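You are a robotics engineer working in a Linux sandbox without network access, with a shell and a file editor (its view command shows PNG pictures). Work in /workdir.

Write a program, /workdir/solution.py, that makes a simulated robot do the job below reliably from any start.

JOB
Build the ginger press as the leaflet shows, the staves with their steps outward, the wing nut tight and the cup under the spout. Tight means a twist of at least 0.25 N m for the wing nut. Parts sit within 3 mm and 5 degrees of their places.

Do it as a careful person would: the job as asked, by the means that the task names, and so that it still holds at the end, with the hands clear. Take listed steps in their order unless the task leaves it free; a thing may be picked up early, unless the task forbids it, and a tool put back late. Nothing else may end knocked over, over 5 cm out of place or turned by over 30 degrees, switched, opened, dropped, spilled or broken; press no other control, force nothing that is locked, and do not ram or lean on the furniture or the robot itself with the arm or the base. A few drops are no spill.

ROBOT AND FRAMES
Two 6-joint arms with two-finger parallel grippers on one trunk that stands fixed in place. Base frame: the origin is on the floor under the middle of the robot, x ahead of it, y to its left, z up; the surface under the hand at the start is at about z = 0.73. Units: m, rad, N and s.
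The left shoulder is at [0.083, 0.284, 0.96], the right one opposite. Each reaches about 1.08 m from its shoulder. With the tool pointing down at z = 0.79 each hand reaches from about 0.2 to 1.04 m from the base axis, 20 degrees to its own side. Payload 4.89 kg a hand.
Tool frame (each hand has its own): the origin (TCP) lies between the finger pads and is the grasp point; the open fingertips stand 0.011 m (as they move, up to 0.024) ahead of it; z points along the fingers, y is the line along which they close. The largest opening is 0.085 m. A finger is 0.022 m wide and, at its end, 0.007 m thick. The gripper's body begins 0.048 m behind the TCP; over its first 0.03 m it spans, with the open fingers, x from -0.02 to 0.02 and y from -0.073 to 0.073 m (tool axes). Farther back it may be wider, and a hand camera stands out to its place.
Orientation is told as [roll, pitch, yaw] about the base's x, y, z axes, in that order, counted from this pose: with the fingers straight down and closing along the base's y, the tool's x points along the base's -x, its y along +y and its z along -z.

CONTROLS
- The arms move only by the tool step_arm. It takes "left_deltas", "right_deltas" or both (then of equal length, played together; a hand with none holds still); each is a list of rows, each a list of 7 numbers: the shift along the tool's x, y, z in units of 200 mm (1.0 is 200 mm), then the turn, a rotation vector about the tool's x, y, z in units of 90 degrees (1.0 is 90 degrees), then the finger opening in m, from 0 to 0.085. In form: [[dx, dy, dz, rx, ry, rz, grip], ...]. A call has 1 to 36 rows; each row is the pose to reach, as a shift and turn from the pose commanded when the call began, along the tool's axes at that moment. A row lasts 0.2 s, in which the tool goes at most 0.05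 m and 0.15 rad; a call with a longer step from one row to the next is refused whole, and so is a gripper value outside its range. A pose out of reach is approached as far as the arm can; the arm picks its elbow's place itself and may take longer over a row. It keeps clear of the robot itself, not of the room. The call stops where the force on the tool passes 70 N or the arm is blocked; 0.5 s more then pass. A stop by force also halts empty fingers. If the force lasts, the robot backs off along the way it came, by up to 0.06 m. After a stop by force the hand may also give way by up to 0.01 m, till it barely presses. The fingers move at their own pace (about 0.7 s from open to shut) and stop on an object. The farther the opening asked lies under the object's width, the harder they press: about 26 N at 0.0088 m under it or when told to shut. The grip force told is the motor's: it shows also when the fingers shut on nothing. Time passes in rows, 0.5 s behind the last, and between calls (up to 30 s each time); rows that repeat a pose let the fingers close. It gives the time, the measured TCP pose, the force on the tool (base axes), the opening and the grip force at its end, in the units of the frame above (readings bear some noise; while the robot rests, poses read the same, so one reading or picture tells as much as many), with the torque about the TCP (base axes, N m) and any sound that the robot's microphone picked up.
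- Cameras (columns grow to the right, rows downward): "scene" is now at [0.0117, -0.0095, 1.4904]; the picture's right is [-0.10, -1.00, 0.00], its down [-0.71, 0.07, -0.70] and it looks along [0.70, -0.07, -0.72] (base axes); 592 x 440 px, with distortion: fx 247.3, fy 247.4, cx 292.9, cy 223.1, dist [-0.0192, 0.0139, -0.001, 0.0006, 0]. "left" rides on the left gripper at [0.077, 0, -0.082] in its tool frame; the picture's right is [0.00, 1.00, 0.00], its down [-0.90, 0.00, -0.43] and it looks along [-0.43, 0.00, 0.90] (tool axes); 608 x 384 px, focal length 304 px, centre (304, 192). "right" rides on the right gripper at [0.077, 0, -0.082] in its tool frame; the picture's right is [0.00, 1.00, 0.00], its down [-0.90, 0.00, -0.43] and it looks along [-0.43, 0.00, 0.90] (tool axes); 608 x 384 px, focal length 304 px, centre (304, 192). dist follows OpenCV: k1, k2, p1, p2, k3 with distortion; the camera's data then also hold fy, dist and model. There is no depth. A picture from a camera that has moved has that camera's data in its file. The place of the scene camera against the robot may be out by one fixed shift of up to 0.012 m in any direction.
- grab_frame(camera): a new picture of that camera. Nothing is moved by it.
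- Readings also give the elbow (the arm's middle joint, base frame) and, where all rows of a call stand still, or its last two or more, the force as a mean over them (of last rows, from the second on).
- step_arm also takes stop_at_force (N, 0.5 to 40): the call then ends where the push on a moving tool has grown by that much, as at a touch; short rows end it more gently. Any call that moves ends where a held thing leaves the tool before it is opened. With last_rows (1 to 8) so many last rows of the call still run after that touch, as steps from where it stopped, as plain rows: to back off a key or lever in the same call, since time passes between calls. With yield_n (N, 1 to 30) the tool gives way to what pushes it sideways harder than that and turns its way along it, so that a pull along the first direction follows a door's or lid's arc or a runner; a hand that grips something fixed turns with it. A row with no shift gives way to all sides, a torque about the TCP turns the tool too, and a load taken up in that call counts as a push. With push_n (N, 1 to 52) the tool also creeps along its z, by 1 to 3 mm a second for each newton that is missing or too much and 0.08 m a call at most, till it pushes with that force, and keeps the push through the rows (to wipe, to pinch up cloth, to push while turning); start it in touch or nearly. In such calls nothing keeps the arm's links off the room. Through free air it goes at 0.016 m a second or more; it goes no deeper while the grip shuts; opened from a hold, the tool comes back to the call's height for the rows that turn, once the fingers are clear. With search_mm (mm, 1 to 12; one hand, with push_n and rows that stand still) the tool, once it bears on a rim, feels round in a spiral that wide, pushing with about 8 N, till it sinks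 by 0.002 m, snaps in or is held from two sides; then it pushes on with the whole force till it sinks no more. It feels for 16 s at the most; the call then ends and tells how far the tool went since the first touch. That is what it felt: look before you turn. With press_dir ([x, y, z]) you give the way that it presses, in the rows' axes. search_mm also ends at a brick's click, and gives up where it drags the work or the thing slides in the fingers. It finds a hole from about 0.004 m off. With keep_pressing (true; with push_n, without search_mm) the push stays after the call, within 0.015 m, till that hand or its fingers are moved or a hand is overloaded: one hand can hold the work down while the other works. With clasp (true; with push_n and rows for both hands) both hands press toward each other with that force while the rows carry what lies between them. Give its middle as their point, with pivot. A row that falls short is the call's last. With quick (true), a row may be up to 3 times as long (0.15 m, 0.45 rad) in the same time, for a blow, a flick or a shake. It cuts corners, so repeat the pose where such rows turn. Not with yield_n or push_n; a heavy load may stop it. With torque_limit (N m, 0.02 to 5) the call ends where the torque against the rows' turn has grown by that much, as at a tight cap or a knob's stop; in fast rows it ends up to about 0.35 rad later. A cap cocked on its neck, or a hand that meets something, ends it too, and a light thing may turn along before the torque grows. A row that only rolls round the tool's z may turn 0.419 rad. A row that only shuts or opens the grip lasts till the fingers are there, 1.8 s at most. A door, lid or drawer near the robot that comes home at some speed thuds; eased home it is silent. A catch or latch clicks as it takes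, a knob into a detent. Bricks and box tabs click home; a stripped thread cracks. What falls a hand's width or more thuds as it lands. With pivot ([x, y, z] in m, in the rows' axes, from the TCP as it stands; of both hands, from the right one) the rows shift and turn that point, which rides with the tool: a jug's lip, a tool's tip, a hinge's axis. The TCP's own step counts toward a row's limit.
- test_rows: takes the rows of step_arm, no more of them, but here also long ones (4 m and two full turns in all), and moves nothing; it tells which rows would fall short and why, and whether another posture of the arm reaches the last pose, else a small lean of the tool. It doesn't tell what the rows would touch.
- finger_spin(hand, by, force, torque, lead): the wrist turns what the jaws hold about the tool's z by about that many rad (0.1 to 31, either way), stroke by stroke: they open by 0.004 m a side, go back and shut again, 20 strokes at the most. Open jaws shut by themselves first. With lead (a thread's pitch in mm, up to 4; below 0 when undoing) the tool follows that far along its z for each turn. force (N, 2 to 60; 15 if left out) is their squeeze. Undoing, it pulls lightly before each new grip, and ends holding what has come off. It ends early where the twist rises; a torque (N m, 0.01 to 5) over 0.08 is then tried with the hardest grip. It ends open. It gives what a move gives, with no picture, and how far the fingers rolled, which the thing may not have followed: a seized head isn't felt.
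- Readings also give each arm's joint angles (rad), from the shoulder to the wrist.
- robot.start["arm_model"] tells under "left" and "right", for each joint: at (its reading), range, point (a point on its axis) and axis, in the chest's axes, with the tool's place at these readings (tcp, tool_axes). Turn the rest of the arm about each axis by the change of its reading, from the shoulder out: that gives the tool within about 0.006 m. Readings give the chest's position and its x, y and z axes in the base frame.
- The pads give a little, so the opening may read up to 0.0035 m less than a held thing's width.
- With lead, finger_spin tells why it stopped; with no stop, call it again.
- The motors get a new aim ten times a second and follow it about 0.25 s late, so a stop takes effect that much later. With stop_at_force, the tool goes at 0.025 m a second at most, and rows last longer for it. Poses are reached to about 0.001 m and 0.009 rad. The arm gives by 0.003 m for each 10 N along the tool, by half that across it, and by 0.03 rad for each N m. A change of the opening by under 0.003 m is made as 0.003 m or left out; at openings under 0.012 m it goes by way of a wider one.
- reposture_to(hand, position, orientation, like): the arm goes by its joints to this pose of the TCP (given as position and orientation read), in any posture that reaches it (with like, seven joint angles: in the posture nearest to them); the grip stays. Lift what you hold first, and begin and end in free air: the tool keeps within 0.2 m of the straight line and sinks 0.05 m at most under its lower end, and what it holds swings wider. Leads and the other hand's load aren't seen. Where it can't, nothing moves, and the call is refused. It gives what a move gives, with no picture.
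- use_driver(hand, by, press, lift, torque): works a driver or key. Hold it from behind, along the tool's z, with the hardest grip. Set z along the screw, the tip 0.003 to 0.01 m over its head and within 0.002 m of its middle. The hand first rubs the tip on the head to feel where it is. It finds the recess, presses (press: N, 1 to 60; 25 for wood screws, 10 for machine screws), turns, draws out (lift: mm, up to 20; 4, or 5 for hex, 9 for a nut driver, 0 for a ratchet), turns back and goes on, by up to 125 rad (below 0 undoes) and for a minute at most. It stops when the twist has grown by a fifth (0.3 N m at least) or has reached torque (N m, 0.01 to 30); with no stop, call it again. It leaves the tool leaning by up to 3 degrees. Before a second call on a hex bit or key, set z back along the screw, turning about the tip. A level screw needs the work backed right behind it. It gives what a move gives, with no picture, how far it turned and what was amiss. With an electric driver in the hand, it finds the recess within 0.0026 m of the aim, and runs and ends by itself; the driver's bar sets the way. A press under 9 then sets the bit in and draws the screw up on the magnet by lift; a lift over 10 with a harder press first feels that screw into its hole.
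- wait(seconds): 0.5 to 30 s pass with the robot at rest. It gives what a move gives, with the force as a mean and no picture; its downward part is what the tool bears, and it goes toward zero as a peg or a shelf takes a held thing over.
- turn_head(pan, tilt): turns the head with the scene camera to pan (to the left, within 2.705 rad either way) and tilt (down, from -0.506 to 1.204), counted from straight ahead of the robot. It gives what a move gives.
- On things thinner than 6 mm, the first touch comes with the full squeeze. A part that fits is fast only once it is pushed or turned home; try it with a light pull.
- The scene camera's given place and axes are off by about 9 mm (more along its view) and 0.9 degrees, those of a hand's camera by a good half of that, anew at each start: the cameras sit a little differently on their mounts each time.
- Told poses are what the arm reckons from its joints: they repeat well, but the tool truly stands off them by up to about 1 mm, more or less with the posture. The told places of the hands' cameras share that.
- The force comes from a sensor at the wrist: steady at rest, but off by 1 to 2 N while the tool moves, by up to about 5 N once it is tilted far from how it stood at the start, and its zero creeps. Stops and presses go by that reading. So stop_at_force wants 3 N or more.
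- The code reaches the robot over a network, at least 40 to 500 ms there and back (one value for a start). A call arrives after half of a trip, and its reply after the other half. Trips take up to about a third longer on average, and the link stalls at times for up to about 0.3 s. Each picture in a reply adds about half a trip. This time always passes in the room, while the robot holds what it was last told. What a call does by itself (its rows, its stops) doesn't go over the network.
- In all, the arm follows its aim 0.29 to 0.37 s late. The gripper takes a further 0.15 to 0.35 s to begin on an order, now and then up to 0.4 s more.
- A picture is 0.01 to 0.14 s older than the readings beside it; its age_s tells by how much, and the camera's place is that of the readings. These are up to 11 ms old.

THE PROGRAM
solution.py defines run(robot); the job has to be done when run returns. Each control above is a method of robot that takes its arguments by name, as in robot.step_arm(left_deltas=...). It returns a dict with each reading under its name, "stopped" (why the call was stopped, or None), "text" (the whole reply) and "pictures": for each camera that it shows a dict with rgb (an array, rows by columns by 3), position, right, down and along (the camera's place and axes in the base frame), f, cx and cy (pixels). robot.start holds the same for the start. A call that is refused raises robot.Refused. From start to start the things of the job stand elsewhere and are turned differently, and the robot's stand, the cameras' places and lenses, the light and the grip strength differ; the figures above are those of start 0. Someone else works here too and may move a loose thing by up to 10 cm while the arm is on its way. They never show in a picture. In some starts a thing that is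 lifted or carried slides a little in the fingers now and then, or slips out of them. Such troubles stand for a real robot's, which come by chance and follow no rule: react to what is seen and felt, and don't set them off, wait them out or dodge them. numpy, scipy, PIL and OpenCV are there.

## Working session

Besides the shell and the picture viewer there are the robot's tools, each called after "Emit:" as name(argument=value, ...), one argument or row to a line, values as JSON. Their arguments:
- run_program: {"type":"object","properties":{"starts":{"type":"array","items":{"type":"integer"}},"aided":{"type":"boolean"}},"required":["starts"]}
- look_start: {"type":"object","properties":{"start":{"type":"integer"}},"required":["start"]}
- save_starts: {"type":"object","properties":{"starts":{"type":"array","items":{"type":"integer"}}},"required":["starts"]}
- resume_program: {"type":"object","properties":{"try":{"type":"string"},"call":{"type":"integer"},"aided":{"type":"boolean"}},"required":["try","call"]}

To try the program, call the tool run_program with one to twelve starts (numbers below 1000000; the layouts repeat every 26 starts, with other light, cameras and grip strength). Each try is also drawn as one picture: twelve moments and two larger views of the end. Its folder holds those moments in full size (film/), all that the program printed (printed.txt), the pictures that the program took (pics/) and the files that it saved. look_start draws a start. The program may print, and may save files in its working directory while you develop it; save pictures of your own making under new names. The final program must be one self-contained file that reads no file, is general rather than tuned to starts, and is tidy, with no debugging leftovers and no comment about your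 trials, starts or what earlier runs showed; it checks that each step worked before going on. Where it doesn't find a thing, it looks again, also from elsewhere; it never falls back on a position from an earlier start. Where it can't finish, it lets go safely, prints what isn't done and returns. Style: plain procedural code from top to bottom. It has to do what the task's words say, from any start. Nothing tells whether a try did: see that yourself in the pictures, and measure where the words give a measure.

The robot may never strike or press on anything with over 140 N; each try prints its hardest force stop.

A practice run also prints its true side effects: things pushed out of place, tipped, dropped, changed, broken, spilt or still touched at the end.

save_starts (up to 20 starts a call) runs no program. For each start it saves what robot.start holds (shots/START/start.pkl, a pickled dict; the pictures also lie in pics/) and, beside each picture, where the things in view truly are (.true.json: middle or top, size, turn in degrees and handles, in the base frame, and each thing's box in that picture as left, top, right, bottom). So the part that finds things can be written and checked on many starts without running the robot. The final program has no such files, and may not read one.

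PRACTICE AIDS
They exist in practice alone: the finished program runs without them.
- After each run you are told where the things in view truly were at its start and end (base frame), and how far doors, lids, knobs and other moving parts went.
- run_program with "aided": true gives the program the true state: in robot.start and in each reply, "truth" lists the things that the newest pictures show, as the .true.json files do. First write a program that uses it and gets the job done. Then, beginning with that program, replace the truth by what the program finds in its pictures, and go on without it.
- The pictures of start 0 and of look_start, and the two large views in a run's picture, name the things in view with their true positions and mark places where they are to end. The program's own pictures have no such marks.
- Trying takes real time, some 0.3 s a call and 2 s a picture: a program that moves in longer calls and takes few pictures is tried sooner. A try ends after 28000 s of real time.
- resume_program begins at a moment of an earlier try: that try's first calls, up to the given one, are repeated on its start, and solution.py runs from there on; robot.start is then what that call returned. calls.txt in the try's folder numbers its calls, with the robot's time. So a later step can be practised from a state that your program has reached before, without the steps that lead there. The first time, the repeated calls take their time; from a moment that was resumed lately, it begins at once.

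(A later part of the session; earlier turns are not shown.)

```bash
cd /workdir && cat src/p1_geom.py src/p2a_arm.py src/p2b_parts.py
```

```text
"""Builds the ginger press: pucks, staves, hoops, plate, block, washer, wing nut, cup.

Parts are found by fitting their solid models to the hand cameras' pictures. Poses are 4x4 matrices in the base frame.
"""
from functools import lru_cache

import cv2
import numpy as np
from scipy import ndimage
from scipy.spatial.transform import Rotation

UP = np.array([0.0, 0.0, 1.0])
DEG = np.pi / 180


# ---------------------------------------------------------------- poses

def frame(position=(0, 0, 0), turn=(0, 0, 0)):
    """A pose from a position and a rotation vector."""
    pose = np.eye(4)
    pose[:3, :3] = Rotation.from_rotvec(np.asarray(turn, float)).as_matrix()
    pose[:3, 3] = position
    return pose


def flat(x, y, z, yaw=0.0):
    return frame((x, y, z), (0, 0, yaw))


def inverse(pose):
    out = np.eye(4)
    out[:3, :3] = pose[:3, :3].T
    out[:3, 3] = -pose[:3, :3].T @ pose[:3, 3]
    return out


def carry(pose, points):
    return np.asarray(points, float) @ pose[:3, :3].T + pose[:3, 3]


def shifted(pose, shift):
    out = pose.copy()
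    out[:3, 3] += shift
    return out


def nudged(pose, step):
    """The pose shifted by step[:3] and turned about its own origin by step[3:], in base axes."""
    out = shifted(pose, step[:3])
    out[:3, :3] = Rotation.from_rotvec(np.asarray(step[3:], float)).as_matrix() @ pose[:3, :3]
    return out


def difference(goal, pose):
    """The step that nudges pose to goal."""
    turn = Rotation.from_matrix(goal[:3, :3] @ pose[:3, :3].T).as_rotvec()
    return np.r_[goal[:3, 3] - pose[:3, 3], turn]


def yaw_of(pose):
    return np.arctan2(pose[1, 0], pose[0, 0])


def tilt_of(pose):
    return np.arccos(np.clip(pose[2, 2], -1, 1))


def wrap(angle, period=2 * np.pi):
    return (angle + period / 2) % period - period / 2


def unit(vectors):
    return vectors / (np.linalg.norm(vectors, axis=-1, keepdims=True) + 1e-12)


def norm(vector):
    return float(np.linalg.norm(vector))


def dot(first, second):
    return (first * second).sum(-1)


# ---------------------------------------------------------------- solids

def circle(radius, x=0.0, y=0.0, sides=32):
    angles = np.arange(sides) * 2 * np.pi / sides
    radius = radius * (1 + (np.pi / sides) ** 2 / 3)
    return np.c_[x + radius * np.cos(angles), y + radius * np.sin(angles)]


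def rectangle(x0, x1, y0, y1):
    return np.array([[x0, y0], [x1, y0], [x1, y1], [x0, y1]], float)


def prism(outline, z0, z1, hole=None, pose=np.eye(4), step=0.0015, sharp=True):
    """A convex outline drawn up from z0 to z1, with an optional convex hole.

    It holds its bounding planes, and points along its edges: each row is a point, its tangent, the normals of the
    two faces that meet there and whether the edge is sharp.
    """
    planes, edges = [], []
    for inner, corners in enumerate([outline] if hole is None else [outline, hole]):
        corners = np.c_[np.asarray(corners, float), np.zeros(len(corners))]
        if np.cross(corners[1] - corners[0], corners[2] - corners[1])[2] < 0:
            corners = corners[::-1]
        sides = np.roll(corners, -1, 0) - corners
        normals = unit(np.cross(sides, UP))
        bounds = np.c_[normals, dot(normals, corners)]
        bounds = bounds if inner else np.vstack([bounds, [0, 0, 1, z1], [0, 0, -1, -z0]])
        turned = bounds[:, :3] @ pose[:3, :3].T
        planes.append(np.c_[turned, bounds[:, 3] + turned @ pose[:3, 3]])
        for k, (corner, side, normal) in enumerate(zip(corners, sides, normals)):
            count = max(1, round(norm(side) / step))
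            for share in (np.arange(count) + 0.5) / count:
                for z, face in ((z0, -UP), (z1, UP)):
                    edges.append([*(corner + share * side + z * UP), *side / norm(side), *face,
                                  *(-normal if inner else normal), sharp or inner])
            count = 0 if inner else max(1, round((z1 - z0) / step))
            for share in (np.arange(count) + 0.5) / max(count, 1):
                edges.append([*(corner + (z0 + share * (z1 - z0)) * UP), *UP, *normals[k - 1], *normal,
                              normal @ normals[k - 1] < 0.9])
    edges = np.array(edges, float)
    edges[:, :12] = (edges[:, :12].reshape(-1, 3) @ pose[:3, :3].T).reshape(-1, 12)
    edges[:, :3] += pose[:3, 3]
    return dict(planes=planes, edges=edges)


def box(x0, x1, y0, y1, z0, z1, **options):
    return prism(rectangle(x0, x1, y0, y1), z0, z1, **options)


def gap(solids, points):
    """A lower bound of each point's distance to the solids; below zero inside."""
    nearest = np.full(len(points), np.inf)
    for solid in solids:
        depth = [(points @ bounds[:, :3].T - bounds[:, 3]).max(1) for bounds in solid["planes"]]
        nearest = np.minimum(nearest, depth[0] if len(depth) == 1 else np.maximum(depth[0], -depth[1]))
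    return nearest


def body(*solids):
    """Joins solids into a model: its outer edges, a thinned-out cloud of points and the box and ball round it."""
    edges = np.vstack([solid["edges"] for solid in solids])
    points = edges[np.unique(np.round(edges[:, :3] / 0.002), axis=0, return_index=True)[1], :3]
    beside = 0.0001 * (edges[:, 6:9] - edges[:, 9:12])
    outer = np.minimum(gap(solids, edges[:, :3] + beside), gap(solids, edges[:, :3] - beside)) > 0
    low, high = edges[:, :3].min(0), edges[:, :3].max(0)
    return dict(solids=solids, edges=edges[outer], points=points, low=low, high=high,
                middle=(low + high) / 2, radius=np.linalg.norm(points - (low + high) / 2, axis=1).max())


def thing(model, pose):
    return dict(model=model, pose=pose)


def middle_of(item):
    return carry(item["pose"], item["model"]["middle"])


def first_hit(things, eye, rays, grow=0.0):
    """For each ray from eye, the multiple of it at which it enters one of the things; infinite where it enters none.

    What lies within 0.03 m of the eye is the camera's own bracket and doesn't count.
    """
    nearest = np.full(len(rays), np.inf)
    directions = unit(rays)
    least = 0.03 / (dot(rays, directions) + 1e-12)
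    for item in things:
        offset, radius = middle_of(item) - eye, item["model"]["radius"] + 2 * abs(grow) + 0.001
        rows = np.flatnonzero(offset @ offset - np.maximum(directions @ offset, 0) ** 2 < radius ** 2)
        own_eye, own_rays = carry(inverse(item["pose"]), eye), rays[rows] @ item["pose"][:3, :3]
        for solid in item["model"]["solids"] if len(rows) else ():
            spans = []
            for bounds, sign in zip(solid["planes"], (1, -1)):
                slope = own_rays @ bounds[:, :3].T
                slope[np.abs(slope) < 1e-12] = 1e-12
                reach = (bounds[:, 3] + sign * grow - bounds[:, :3] @ own_eye) / slope
                spans.append((np.where(slope < 0, reach, -np.inf).max(1), np.where(slope > 0, reach, np.inf).min(1)))
            enter, leave = spans[0]
            if len(spans) > 1:
                enter = np.where((spans[1][0] <= enter) & (enter <= spans[1][1]), spans[1][1], enter)
            nearest[rows] = np.minimum(nearest[rows], np.where((enter < leave) & (enter > least[rows]), enter, np.inf))
    return nearest


def distance(item, things, limit):
    """A lower bound of the distance between a thing and the nearest of other things, or limit if that is less."""
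    middle = middle_of(item)
    for other in things:
        if norm(middle_of(other) - middle) > item["model"]["radius"] + other["model"]["radius"] + limit:
            continue
        for cloud, target in ((item, other), (other, item)):
            points = carry(inverse(target["pose"]) @ cloud["pose"], cloud["model"]["points"])
            margin = max(limit, 0)
            points = points[np.all((points > target["model"]["low"] - margin) & (points < target["model"]["high"] + margin), 1)]
            if len(points):
                limit = min(limit, gap(target["model"]["solids"], points).min())
    return limit


# ---------------------------------------------------------------- the robot

HANDS = {"left": 1, "right": -1}
OTHER = {"left": "right", "right": "left"}
POINTING_DOWN = np.diag([-1.0, 1.0, -1.0])
FULL_OPENING = 0.085
UPPER_ARM, FOREARM, WRIST_LINK, WRIST_OFFSET, HAND_LENGTH = 0.425, 0.392, 0.1, 0.134, 0.242
ROLL_LIMIT = 2.95
CAMERA_AT = np.array([0.077, 0.0, -0.082])
CAMERA_TILT = 25.55 * DEG
CAMERA_ALONG = np.array([-np.sin(CAMERA_TILT), 0.0, np.cos(CAMERA_TILT)])


def shoulder(hand):
    return np.array([0.06, 0.42 * HANDS[hand], 0.96])


def bearing(hand, point):
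    return np.arctan2(point[1] - shoulder(hand)[1], point[0] - shoulder(hand)[0])


def posture(hand, poses):
    """The arm at one or many tool poses: its spare reach, the wrist's roll and the places and axes of its links."""
    axis = poses[..., :3, 2]
    wrist = poses[..., :3, 3] - HAND_LENGTH * axis - shoulder(hand)
    offset = np.minimum(1, WRIST_OFFSET / np.hypot(wrist[..., 0], wrist[..., 1]))
    heading = np.arctan2(wrist[..., 1], wrist[..., 0]) + HANDS[hand] * np.arcsin(offset)
    ahead = np.stack([np.cos(heading), np.sin(heading), 0 * heading], -1)
    link = unit(dot(axis, ahead)[..., None] * UP - axis[..., 2:] * ahead)
    side = np.cross(link, axis)
    knuckle = wrist - WRIST_LINK * link
    forearm_end = dot(knuckle, ahead)[..., None] * ahead + knuckle[..., 2:] * UP
    return dict(spare=UPPER_ARM + FOREARM - np.linalg.norm(forearm_end, axis=-1), ahead=ahead, link=link, side=side,
                wrist=wrist, knuckle=knuckle, forearm_end=forearm_end,
                roll=np.arctan2(-dot(poses[..., :3, 0], side), -dot(poses[..., :3, 0], link)))


def reachable(hand, poses, spare=0.004):
    arm = posture(hand, poses)
    return (arm["spare"] > spare) & (arm["spare"] < 0.55) & (np.abs(arm["roll"]) < ROLL_LIMIT)


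def arm_balls(hand, pose):
    """Centres and radii of balls that cover the wrist and the forearm."""
    arm = posture(hand, pose)
    end = arm["forearm_end"]
    along = min(UPPER_ARM, (UPPER_ARM ** 2 - FOREARM ** 2 + norm(end) ** 2) / (2 * norm(end)))
    rise = unit(end) @ arm["ahead"] * UP - unit(end)[2] * arm["ahead"]
    elbow = along * unit(end) + np.sqrt(UPPER_ARM ** 2 - along ** 2) * rise
    links = [(arm["wrist"] + 0.09 * pose[:3, 2], arm["wrist"] - 0.025 * pose[:3, 2], 5, 0.046),
             (arm["wrist"], arm["knuckle"] - 0.025 * arm["link"], 5, 0.046),
             (arm["knuckle"], end + 0.025 * unit(end - arm["knuckle"]), 6, 0.048), (end, elbow, 12, 0.052)]
    centres = np.vstack([np.linspace(first, last, count) for first, last, count, _ in links]) + shoulder(hand)
    return centres, np.concatenate([np.full(count, radius) for _, _, count, radius in links])


def fingertip(width):
    """How far the fingertips stand ahead of the TCP at this opening."""
    return np.sqrt(0.0571 ** 2 - (width / 2 - 0.0055) ** 2) - 0.0325


@lru_cache(maxsize=None)
def gripper(millimetres):
    """The gripper with its camera at this opening, as a body in the tool's frame."""
    inner, tip = millimetres / 2000, fingertip(millimetres / 1000)
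    finger = [(0.011, rectangle(inner, inner + 0.007, tip - 0.037, tip)),
              (0.011, [(inner + 0.002, tip - 0.006), (inner + 0.0115, tip - 0.006), (inner + 0.028, tip - 0.042),
                       (inner + 0.002, tip - 0.042)]),
              (0.0135, [(inner + 0.004, tip - 0.035), (inner + 0.024, tip - 0.035), (inner + 0.033, tip - 0.043),
                        (inner + 0.033, tip - 0.053), (inner + 0.004, tip - 0.053)]),
              (0.0135, [(inner + 0.02, tip - 0.046), (inner + 0.033, tip - 0.046),
                        (0.064 + 0.2 * inner, -0.058 - 0.5 * inner), (0.064 + 0.2 * inner, -0.092), (0.03, -0.092)]),
              (0.0195, [(inner + 0.001, tip - 0.037), (inner + 0.014, tip - 0.037), (inner + 0.014, tip - 0.05),
                        (0.02, -0.088), (0.006, -0.088)])]
    across = np.eye(4)[:, [1, 2, 0, 3]]
    fingers = [prism(np.multiply(outline, (side, 1)), -half, half, pose=across, step=0.003)
               for half, outline in finger for side in (1, -1)]
    return body(*fingers, box(-0.02, 0.02, -0.022, 0.022, -0.1, -0.048, step=0.01),
                prism(circle(0.04, sides=12), -0.16, -0.08, step=0.01),
                box(0.062, 0.1, -0.023, 0.023, -0.12, -0.084, step=0.01),
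                box(-0.057, 0.07, -0.02, 0.02, -0.135, -0.084, step=0.01))


def hand_at(pose, opening):
    return thing(gripper(round(opening * 1000)), pose)


def leaning(position, yaw, lean=0.0):
    """A tool pose turned by yaw, its fingers pointing lean away from straight down and from the camera's side."""
    pose = flat(*position, yaw) @ frame(turn=(0, -lean, 0))
    pose[:3, :3] = pose[:3, :3] @ POINTING_DOWN
    return pose


def looking(target, heading, slant, roll, distance):
    """The tool pose whose camera looks at target along heading, slant away from straight down."""
    pose = leaning(target, heading, slant - CAMERA_TILT) @ frame(turn=roll * CAMERA_ALONG)
    return pose @ frame(-CAMERA_AT - distance * CAMERA_ALONG)


def between(hand, start, goal, stride, swing):
    """Poses from start to goal on a straight line, with the wrist rolling the way that its joint allows."""
    rolls = [posture(hand, pose)["roll"] for pose in (start, goal)]
    step = difference(goal, start)
    if abs(rolls[1] - rolls[0]) < 1.0:
        count = int(max(norm(step[:3]) / stride, norm(step[3:]) / swing)) + 1
        return [nudged(start, step * k / count) for k in range(1, count + 1)]
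    count = int(max(norm(step[:3]) / stride, (abs(rolls[1] - rolls[0]) + 2 * norm(step[:3])
                                              + 2 * norm(goal[:3, 2] - start[:3, 2])) / swing)) + 1
    poses = []
    for share in np.arange(1, count + 1) / count:
        pose = shifted(start, step[:3] * share)
        pose[:3, 2] = unit(start[:3, 2] * (1 - share) + goal[:3, 2] * share)
        arm, roll = posture(hand, pose), rolls[0] + (rolls[1] - rolls[0]) * share
        pose[:3, 0] = -np.cos(roll) * arm["link"] - np.sin(roll) * arm["side"]
        pose[:3, 1] = np.cross(pose[:3, 2], pose[:3, 0])
        poses.append(pose)
    return poses


# ---------------------------------------------------------------- the press and its parts

# The press's frame lies at the middle of the slotted disc's top, with the spout along its -y.
TABLE_BELOW_DISC = 0.080
SLOT_CIRCLE, SLOT_DEPTH, DISC_RADIUS = 0.038, 0.014, 0.0505
SPINDLE_TOP, NUT_START, NUT_HOME = 0.1095, 0.1063, 0.0955
CUP_REST = np.array([0.0, -0.0995, -0.074])
SPINDLE = body(prism(circle(0.0057, sides=16), 0, SPINDLE_TOP))
PRESS = body(box(-0.07, 0.07, -0.135, 0.075, -0.08, -0.074, step=0.006),
             prism(circle(0.034, sides=12), -0.074, -0.02, step=0.006),
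             prism(circle(0.066), -0.02, -0.003, step=0.006), prism(circle(DISC_RADIUS), -0.003, 0, step=0.006),
             box(-0.012, 0.012, -0.087, -0.06, -0.018, -0.006, step=0.003),
             prism(circle(0.029, 0, CUP_REST[1], 16), -0.074, -0.0705, circle(0.0255, 0, CUP_REST[1], 16), step=0.006))
RACK = body(box(-0.052, 0.052, -0.108, 0.108, 0, 0.0195, step=0.003))
RACK_HOLES = [flat(x, 0.042 * row, 0.005) for x in (-0.0275, 0.0275) for row in range(-2, 3)]
RACK_COLOUR = (46, 22, 0.25)
LEAFLET = body(box(0, 0.003, -0.212, 0.212, 0, 0.298, pose=frame(turn=(0, 26 * DEG, 0)), step=0.006))
TABLE = body(box(-1, 1, -1.2, 1.2, -0.05, 0, step=3))


def ring(outer, inner, z0, z1, sharp=True):
    return prism(circle(outer), z0, z1, circle(inner, sides=16), step=0.002, sharp=sharp)


def stave(**options):
    return [box(-0.0055, 0.0055, -0.00825, 0.00825, 0, 0.058, **options),
            box(-0.0055, 0.0011, -0.00825, 0.00825, 0.058, 0.078, **options)]


def wing(side):
    outline = np.array([(0.010, 0.003), (0.0287, 0.012), (0.0285, 0.029), (0.019, 0.030), (0.010, 0.019)])
    return prism(outline * (side, 1), -0.0035, 0.0035, pose=frame(turn=(np.pi / 2, 0, 0)))


def rests(model, *turns):
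    """Ways to lie on a level top: the model turned by these (roll, pitch) angles in degrees, round its middle."""
    poses = []
    for turn in turns:
        pose = frame(turn=Rotation.from_euler("xy", turn, degrees=True).as_rotvec()) @ frame(-model["middle"])
        poses.append(shifted(pose, -UP * carry(pose, model["edges"][:, :3])[:, 2].min()))
    return poses


def kind(solids, colour, turns, grips, *ways):
    """A kind of part.

    colour: hue, its tolerance and the least saturation. turns: in how many turns about its axis it is the same
    (ROUND for any). grips: point, closing direction, width and cost of each place to hold it. ways: other ways to lie.
    """
    model = body(*solids)
    return dict(model=model, colour=colour, turns=turns, grips=grips, rests=rests(model, (0, 0), *ways))


def across(width, heights, x=0.0, y=0.0, axis=(0, 1, 0), cost=0.0):
    """Grips at several heights, the best first."""
    return [((x, y, z), axis, width, cost + 0.35 * rank) for rank, z in enumerate(heights)]


def off_centre(width, z, axis, offsets, cost):
    """Grips beside the part's axis, with which leaning fingers stay clear of the table when it lies on its side."""
    return [((offset * axis[1], offset * axis[0], z), axis, width, cost + 150 * abs(offset)) for offset in offsets]


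def hoop(outer, inner, ear):
    solids = [prism(circle(outer, sides=48), 0, 0.014, circle(inner, sides=48), step=0.003),
              box(outer - 0.002, ear, -0.0045, 0.0045, 0, 0.014), box(-ear, 0.002 - outer, -0.0045, 0.0045, 0, 0.014)]
    grips = across(0.009, (0.006, 0.009), ear - 0.004) + across(0.009, (0.006, 0.009), ear - 0.007)
    for angle in np.arange(45, 136, 22.5) * DEG:
        outward = np.array([np.cos(angle), np.sin(angle), 0])
        grips.append((outward * (outer + inner - 0.0015) / 2 + 0.008 * UP, outward, 0.0062, 0.6))
    return kind(solids, None, 2, grips)


ROUND, ALONG_X = 24, (1, 0, 0)
STAVE_HEAD = (0.066, 0.069, 0.072, 0.075)
KINDS = {
    "puck": kind([ring(0.0262, 0.008, 0, 0.0198, False), ring(0.028, 0.009, 0.0022, 0.0176, False)], (75, 11, 0.2), ROUND,
                 across(0.0575, (0.008, 0.011)) + across(0.0575, (0.014,), cost=1.8), (90, 0)),
    "stave": kind(stave(), (58, 11, 0.3), 1,
                  across(0.0165, STAVE_HEAD, -0.0022) + across(0.0066, STAVE_HEAD, -0.0022, axis=ALONG_X)
                  + off_centre(0.0165, 0.042, (0, 1, 0), (0, 0.003, -0.003), 1.5)
                  + off_centre(0.011, 0.042, ALONG_X, (0, 0.003, -0.003), 1.5), (90, 0), (-90, 0), (0, 90), (0, -90)),
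    "wide hoop": hoop(0.0503, 0.0457, 0.067),
    "narrow hoop": hoop(0.0456, 0.0409, 0.062),
    "plate": kind([ring(0.0304, 0.0064, 0, 0.011), ring(0.017, 0.0064, 0.011, 0.0275)], (56, 12, 0.25), ROUND,
                  across(0.034, (0.019, 0.022, 0.0245)) + across(0.0608, (0.0055, 0.008), cost=0.5), (180, 0), (129, 0)),
    "block": kind([box(-0.025, 0.025, -0.014, 0.014, 0, 0.016, hole=circle(0.0065, sides=16))], (38, 14, 0.22), 2,
                  across(0.028, (0.007, 0.01, 0.012)) + across(0.05, (0.007, 0.01, 0.012), axis=ALONG_X, cost=0.3),
                  (90, 0), (0, 90)),
    "washer": kind([ring(0.014, 0.0066, 0, 0.011)], (67, 14, 0.3), ROUND, across(0.028, (0.0055, 0.007, 0.0085)), (90, 0)),
    "wing nut": kind([ring(0.012, 0.006, 0, 0.02), wing(1), wing(-1)], (2, 14, 0.45), 2,
                     across(0.024, (0.012, 0.015)) + across(0.0574, (0.019, 0.023), axis=ALONG_X, cost=0.2)
                     + off_centre(0.0574, 0.016, ALONG_X, (0.003, -0.003), 0.4)
                     + [((0, 0, 0.011), (0, 0, 1), 0.022, 1.5)], (90, 0), (180, 0)),
    "cup": kind([ring(0.024, 0.0215, 0.003, 0.044), prism(circle(0.024), 0, 0.003)], (-29, 16, 0.2), ROUND,
                across(0.048, (0.026, 0.033)), (90, 0), (180, 0)),
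}


def part(name, pose):
    """A part's record. Its state is lost, loose, held, placed or fitted."""
    return dict(name=name, model=KINDS[name]["model"], pose=pose, state="loose")


@lru_cache(maxsize=None)
def filling(name):
    """Points spread through the part, counted from its middle."""
    model = KINDS[name]["model"]
    points = np.random.default_rng(0).uniform(model["low"], model["high"], (4000, 3))
    return points[gap(model["solids"], points) < 0][:250] - model["middle"]


@lru_cache(maxsize=None)
def lookalikes(name):
    """The different quarter turns about its middle after which the part fills much the same space."""
    model, swaps = KINDS[name]["model"], [np.eye(4)]

    def share(swap):
        return np.mean(gap(model["solids"], carry(swap, filling(name) + model["middle"])) < 0.0005)

    for turn in Rotation.create_group("O").as_rotvec():
        swap = frame(model["middle"], turn) @ frame(-model["middle"])
        if share(swap) > 0.45 and all(share(inverse(other) @ swap) < 0.98 for other in swaps):
            swaps.append(swap)
    return swaps
```

```bash
cd /workdir && cat src/p3_fit.py src/p4_move.py
```

```text
# ---------------------------------------------------------------- fitting models to pictures

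def camera_of(picture):
    camera = frame(picture["position"])
    camera[:3, :3] = Rotation.from_matrix(np.c_[picture["right"], picture["down"], picture["along"]]).as_matrix()
    return camera


def project(view, points):
    local = carry(inverse(view["camera"]), points)
    return local[:, :2] / np.maximum(local[:, 2:], 1e-3) * view["f"] + view["centre"]


def rays_through(view, pixels):
    pixels = np.atleast_2d(pixels)
    return np.c_[(pixels - view["centre"]) / view["f"], np.ones(len(pixels))] @ view["camera"][:3, :3].T


def on_level(view, pixels, z):
    """Where the pixels' rays meet the height z."""
    eye, rays = view["camera"][:3, 3], rays_through(view, pixels)
    return eye + rays * ((z - eye[2]) / np.minimum(rays[:, 2], -1e-3))[:, None]


def sample(image, pixels):
    grid = np.asarray(pixels, np.float32).reshape(len(pixels), -1, 2)
    values = cv2.remap(image, grid[..., 0], grid[..., 1], cv2.INTER_LINEAR, borderMode=cv2.BORDER_REPLICATE)
    return values.reshape(np.shape(pixels)[:-1] + image.shape[2:])


def in_sight(view, points, blockers):
    """Which of the points lie in the picture with nothing in front of them."""
    eye, pixels = view["camera"][:3, 3], project(view, points)
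    height, width = view["rgb"].shape[:2]
    inside = np.all((pixels > 5) & (pixels < [width - 6, height - 6]), axis=1)
    inside &= (points - eye) @ view["camera"][:3, 2] > 0.03
    return inside & (first_hit(view["hands"], eye, points - eye, 0.001) > 0.98) & (
        first_hit(blockers, eye, points - eye, 0.0005) > 0.985)


def picture_normals(view, points, tangents):
    along = unit(project(view, points + 1e-4 * tangents) - project(view, points))
    return np.c_[-along[:, 1], along[:, 0]]


def find_edges(image, pixels, normals, reach, falling=False):
    """The offset along each normal of the best edge within reach pixels, and a weight from 0 to 1 for its contrast."""
    offsets = np.arange(-round(2 * reach) - 3, round(2 * reach) + 4) / 2
    lines = pixels[:, None] + offsets[None, :, None] * normals[:, None]
    across = np.c_[-normals[:, 1], normals[:, 0]][:, None]
    profile = sum(sample(image, lines + k * across) for k in (-1, 0, 1)).reshape(len(pixels), len(offsets), -1) / 3
    change, offsets = (profile[:, 2:] - profile[:, :-2]) / (profile.mean(1, keepdims=True) + 0.08), offsets[1:-1]
    slope = np.maximum(-change[..., 0], 0) if falling else np.sqrt((change ** 2).mean(2))
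    best = 1 + np.argmax(slope[:, 1:-1] * np.exp(-0.5 * (offsets[1:-1] / reach) ** 2), axis=1)
    before, peak, after = (slope[np.arange(len(pixels)), best + k] for k in (-1, 0, 1))
    true_peak = (peak >= before) & (peak >= after)
    fine = 0.25 * (before - after) / np.minimum(before - 2 * peak + after, -1e-6)
    return offsets[best] + fine * true_peak, np.clip(peak / 0.1 - 0.5, 0, 1) * true_peak


def solve(misfit, weights, spread, start, scale):
    """Robust least squares: the parameters that make misfit small, with a prior of the given spread round zero."""
    x = np.array(start, float)
    errors = misfit(x)
    slopes = np.array([(misfit(x + 1e-6 * axis) - errors) / 1e-6 for axis in np.eye(len(x))]).T
    prior = np.diag((2 * scale / np.asarray(spread, float)) ** 2)
    for _ in range(6):
        errors = misfit(x)
        weighted = slopes.T * (weights / (1 + (errors / scale) ** 2))
        x = x - np.linalg.solve(weighted @ slopes + prior, weighted @ errors + prior @ x)
    return x


def colour_mask(view, colour):
    """How much each pixel has this colour, from 0 to 1, with the greys of the picture taken as neutral."""
    if "hue" not in view:
        rgb = cv2.GaussianBlur(view["rgb"], (0, 0), 0.8)
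        dull = (np.ptp(rgb, axis=2) < 0.3 * rgb.max(2)) & (rgb.max(2) > 0.5 * np.percentile(rgb, 80))
        rgb = rgb / np.median(rgb[dull] if dull.any() else rgb.reshape(-1, 3), 0)
        warm, yellow = rgb[..., 0] - rgb[..., 1], rgb[..., 1] - rgb[..., 2]
        view.update(hue=np.arctan2(yellow, warm) / DEG, saturation=np.hypot(warm, yellow) / (rgb.mean(2) + 0.25))
    hue, tolerance, least = colour
    return np.float32(np.clip((tolerance - np.abs(wrap(view["hue"] - hue, 360))) / 6 + 0.5, 0, 1)
                      * np.clip(2 * view["saturation"] / least - 1.2, 0, 1))


def visible_edges(view, item, blockers):
    """The thing's edge points in plain sight: their rows, pixels, normals in the picture and which lie on its outline.

    On the outline the normal points away from the thing.
    """
    edges, pose, eye = item["model"]["edges"], item["pose"], view["camera"][:3, 3]
    towards = unit(carry(inverse(pose), eye) - edges[:, :3])
    first, second = dot(edges[:, 6:9], towards), dot(edges[:, 9:12], towards)
    rows = np.flatnonzero((first * second < 0) | ((np.minimum(first, second) > 0.12) & (edges[:, 12] > 0)))
    points = carry(pose, edges[rows, :3])
    seen = (first_hit([item], eye, points - eye, -0.0002) > 0.999) & in_sight(view, points, blockers)
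    rows, points = rows[seen], points[seen]
    pixels, normals = project(view, points), picture_normals(view, points, edges[rows, 3:6] @ pose[:3, :3].T)
    behind, ahead = (np.isfinite(first_hit([item], eye, rays_through(view, pixels + way * normals))) for way in (-1.5, 1.5))
    normals[ahead & ~behind] *= -1
    return rows, pixels, normals, ahead != behind


def match_edges(view, item, reach, blockers, mask=None):
    """Pairs the thing's edge points with edges in the picture: the points, their targets, normals and weights.

    With a mask of the thing's colour only its outline is paired, with the mask's border.
    """
    rows, pixels, normals, outline = visible_edges(view, item, blockers)
    if mask is not None:
        rows, pixels, normals, outline = rows[outline], pixels[outline], normals[outline], outline[outline]
    if not len(rows):
        return np.zeros((0, 3)), pixels, normals, np.zeros(0)
    offsets, weights = find_edges(view["light"] if mask is None else mask, pixels, normals, reach, mask is not None)
    return item["model"]["edges"][rows, :3], pixels + offsets[:, None] * normals, normals, weights * np.where(outline, 1, 0.6)


def fit_pose(views, item, blockers, spread, colour=None, axes=None, reaches=(7, 4, 2.5, 1.5)):
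    """Fits the thing's pose to the pictures. Gives the thing at that pose and the share of its edges that were found.

    spread tells how far it may plausibly be shifted and turned, in the given axes (by default upright, at its middle).
    """
    axes = frame(middle_of(item)) if axes is None else axes
    inside = inverse(axes) @ item["pose"]
    masks = [colour and colour_mask(view, colour) for view in views]
    nearness = [max(1.0, 0.22 / norm(middle_of(item) - view["camera"][:3, 3])) for view in views]

    def posed(x):
        return dict(item, pose=axes @ frame(x[:3], x[3:]) @ inside)

    def misfit(x):
        pose = posed(x)["pose"]
        return np.concatenate([dot(project(view, carry(pose, points)) - targets, normals) / near
                               for view, near, (points, targets, normals, _) in zip(views, nearness, matches)])

    x, share = np.zeros(6), 0.0
    for reach in reaches:
        matches = [match_edges(view, posed(x), reach * near, blockers, mask if reach > 3 else None)
                   for view, near, mask in zip(views, nearness, masks)]
        weights = np.concatenate([match[3] for match in matches])
        if len(weights) < 12:
            return item, 0.0
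        x = solve(misfit, weights, spread, x, max(0.4, reach / 4))
        share = np.mean(np.minimum(weights / 0.6, 1) * (np.abs(misfit(x)) < 0.7))
    return posed(x), float(share)


def window(view, item, blockers, mask):
    """Rays round the thing's place, the mask's values there, and how far each ray gets before something else hides it."""
    eye, middle = view["camera"][:3, 3], middle_of(item)
    size = 1.3 * item["model"]["radius"] * view["f"] / max((middle - eye) @ view["camera"][:3, 2], 0.04)
    pixels = project(view, middle[None]) + size * np.mgrid[-1:1:36j, -1:1:36j].reshape(2, -1).T
    rays = rays_through(view, pixels)
    hidden = np.minimum(first_hit(view["hands"], eye, rays, 0.002), first_hit(blockers, eye, rays, 0.002))
    hidden[np.any((pixels < 0) | (pixels > np.array(mask.shape[::-1]) - 1), axis=1)] = 0
    return rays, sample(mask, pixels), hidden


def overlap(view, item, rays, values, hidden):
    """How well the thing's outline and the coloured patch agree, from 0 to 1, and the share of the thing in sight."""
    depth = first_hit([item], view["camera"][:3, 3], rays)
    seen = depth < hidden + 0.003
    stray = values[np.isinf(depth) & np.isinf(hidden)].sum()
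    return values[seen].sum() / (seen.sum() + stray + 1), seen.sum() / (np.isfinite(depth).sum() + 1)


def evidence(views, item, blockers, colour):
    """The overlap over several pictures, each counted by how much of the thing it shows."""
    scores = np.array([overlap(view, item, *window(view, item, blockers, colour_mask(view, colour))) for view in views])
    return float(scores[:, 0] @ scores[:, 1] ** 2 / ((scores[:, 1] ** 2).sum() + 0.05))


# ---------------------------------------------------------------- moving

class Setback(Exception):
    """A step went wrong in a way that a fresh look and another try may put right."""


class Unfinished(Exception):
    """The job can't be finished."""


def note(job, reply):
    """Takes the readings of a reply over."""
    job["reply"] = reply
    for hand in HANDS:
        pose = frame(reply[hand + "_position"] + job["offset"][hand])
        pose[:3, :3] = Rotation.from_euler("xyz", reply[hand + "_orientation"]).as_matrix() @ POINTING_DOWN
        job["tool"][hand] = pose
        job["width"][hand] = reply[hand + "_grip_width"]
        lag = difference(pose, job["aim"].get(hand, pose))
        if hand not in job["aim"] or norm(lag[:3]) > 0.0025 or norm(lag[3:]) > 0.02:
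            job["aim"][hand] = pose
    return reply


def check_loads(job):
    """Raises a setback if a part has slipped out of a hand."""
    for hand, item in job["load"].items():
        shut = job["width"][hand] < job["grip"][hand] + 0.0015
        if item is not None and ("left the tool" in (job["reply"]["stopped"] or "") or shut):
            job["load"][hand] = None
            item.update(state="lost", pose=job["tool"][hand] @ item["in hand"])
            raise Setback("the %s slipped out of the %s hand" % (item["name"], hand))


def play(job, hand, poses, **options):
    """Sends the poses as rows, in as few calls as it may. Returns why the arm stopped early, if it did."""
    poses = list(poses)
    while poses:
        start, rows = inverse(job["aim"][hand]), []
        for pose in poses[:36]:
            step = difference(start @ pose, np.eye(4))
            if rows and norm(step[3:]) > 2.7:
                break
            rows.append([*(step[:3] / 0.2), *(step[3:] / (np.pi / 2)), job["grip"][hand]])
        reply = job["robot"].step_arm(**{hand + "_deltas": rows}, **options)
        job["aim"][hand], poses = poses[len(rows) - 1], poses[len(rows):]
        note(job, reply)
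        if reply["stopped"]:
            job["aim"][hand] = job["tool"][hand]
        check_loads(job)
        if reply["stopped"]:
            return reply["stopped"]
    return None


def move(job, hand, goal, stride=0.02, swing=0.08, **options):
    """A straight move, at most stride metres and swing radians a row."""
    return play(job, hand, between(hand, job["aim"][hand], goal, stride, swing), **options)


def back_out(job, hand):
    """Draws the hand back from a narrow place along the way that it came."""
    while job["way out"][hand]:
        stopped = move(job, hand, job["way out"][hand].pop(), stride=0.01)
        if stopped:
            raise Setback(stopped)


def set_grip(job, hand, opening):
    job["grip"][hand] = float(np.clip(opening, 0, FULL_OPENING))
    play(job, hand, [job["aim"][hand]] * 2)
    for _ in range(3):
        before = job["width"][hand]
        note(job, job["robot"].wait(seconds=0.5))
        if abs(job["width"][hand] - before) < 0.0004:
            break
    return job["width"][hand]


def force_on(job, hand):
    return np.array(note(job, job["robot"].wait(seconds=0.5))[hand + "_mean force"])


def room(job, *without):
    """All known things that stand or lie somewhere, but for the given ones."""
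    things = list(job["fixtures"].values()) + [part for part in job["parts"] if part["state"] not in ("lost", "held")]
    return [item for item in things if not any(item is other for other in without)]


def arm_is_clear(hand, pose, things, margin=0.006):
    centres, radii = arm_balls(hand, pose)
    for item in things:
        near = np.linalg.norm(centres - middle_of(item), axis=1) < radii + margin + item["model"]["radius"]
        if near.any():
            local = carry(inverse(item["pose"]), centres[near])
            if (gap(item["model"]["solids"], local) < radii[near] + margin).any():
                return False
    return True


def arms_are_apart(hand, pose, opening, other_pose, other_opening, margin=0.03):
    own, other = hand_at(pose, opening), hand_at(other_pose, other_opening)
    (centres, radii), (other_centres, other_radii) = arm_balls(hand, pose), arm_balls(OTHER[hand], other_pose)
    if (np.linalg.norm(centres[:, None] - other_centres, axis=2) < radii[:, None] + other_radii + margin + 0.01).any():
        return False
    return (distance(own, [other], margin) >= margin and arm_is_clear(hand, pose, [other], margin)
            and arm_is_clear(OTHER[hand], other_pose, [own], margin))


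def headroom(job, hand, pose, things, limit):
    """How far the hand and its load stay from the things at this pose, up to limit."""
    opening = max(job["grip"][hand], job["width"][hand])
    limit = distance(hand_at(pose, opening), things, limit)
    load = job["load"][hand]
    return limit if load is None else distance(thing(load["model"], pose @ load["in hand"]), things, limit)


def raised(hand, pose, z):
    """The pose lifted to the height z, and drawn toward the shoulder as far as the reach demands."""
    pose = shifted(pose, UP * max(0, z - pose[2, 3]))
    for _ in range(20):
        if posture(hand, pose)["spare"] < 0.012:
            pose = shifted(pose, -0.01 * posture(hand, pose)["ahead"])
    return pose


def waypoint_choices(hand, start, goal):
    """Lists of waypoints between two poses, the shortest first."""
    top = max(start[2, 3], goal[2, 3])
    yield []
    yield [raised(hand, start, start[2, 3] + 0.055)]
    for z in (top, top + 0.04, top + 0.09, top + 0.16):
        yield from ([raised(hand, start, z)], [raised(hand, goal, z)], [raised(hand, start, z), raised(hand, goal, z)])
    drawn_back = [pose @ frame((0, 0, -0.05)) for pose in (start, goal)]
    for z in (0, top + 0.06, top + 0.14):
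        middle = [raised(hand, pose, z) for pose in drawn_back]
        yield from ([middle[0]], [middle[1]], [drawn_back[0], *middle, drawn_back[1]])
    for z in (top + 0.05, top + 0.15):
        for x, y, yaw in ((0.66, 0.27, 0), (0.66, 0.27, 90), (0.66, 0.27, -90), (0.8, 0.48, 0), (0.55, 0.0, 0)):
            near = leaning((x, y * HANDS[hand], z), yaw * DEG)
            yield from ([near], [raised(hand, start, z), near, raised(hand, goal, z)])


def find_route(job, hand, goal):
    """The rows of a free way to goal, with as wide a berth as can be had; None if there is none."""
    start, other, things = job["aim"][hand], OTHER[hand], room(job)
    ends = [(pose[:3, 3], headroom(job, hand, pose, things, 0.03)) for pose in (start, goal)]

    def apart(pose, berth):
        return arms_are_apart(hand, pose, job["width"][hand], job["tool"][other], job["width"][other], berth + 0.008)

    def free(pose, berth):
        need = min([berth] + [min(0.7 * spare, spare - 0.001) + 6 * berth * norm(pose[:3, 3] - at) for at, spare in ends])
        return (headroom(job, hand, pose, things, need) >= need and arm_is_clear(hand, pose, things, 0.0)
                and apart(pose, berth))

    for berth in (0.022, 0.007):
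        for waypoints in waypoint_choices(hand, start, goal) if apart(goal, berth) else ():
            stops = [start] + waypoints + [goal]
            legs = [(first, last) for first, last in zip(stops, stops[1:]) if norm(difference(first, last)) > 1e-6]
            poses = [pose for leg in legs for pose in between(hand, *leg, 0.012, 0.06)] + [goal]
            if reachable(hand, np.array(poses), 0.001).all() and all(free(pose, berth) for pose in poses[2::6] + poses):
                return [pose for leg in legs for pose in between(hand, *leg, 0.035, 0.13)]
    return None


def parked(hand):
    return leaning((0.56, 0.5 * HANDS[hand], 1.02), 0.0)


def try_going(job, hand, goal):
    """Takes the hand to goal through free air. Tells whether there was a way."""
    rows = find_route(job, hand, goal)
    stopped = rows and play(job, hand, rows)
    if stopped:
        raise Setback(stopped)
    return rows is not None


def go(job, hand, goal):
    """Takes the hand to goal through free air, after parking the other hand, or both, if need be."""
    for to_park in ([], [OTHER[hand]], [hand, OTHER[hand]]):
        for side in to_park:
            try_going(job, side, parked(side))
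        if try_going(job, hand, goal):
            return
    raise Setback("no free way for the %s hand" % hand)


def make_room(job, hand, poses):
    """Parks the other hand if it is near any of these poses of this hand."""
    other = OTHER[hand]
    if not all(arms_are_apart(hand, pose, FULL_OPENING, job["tool"][other], job["width"][other], 0.035) for pose in poses):
        go(job, other, parked(other))
```

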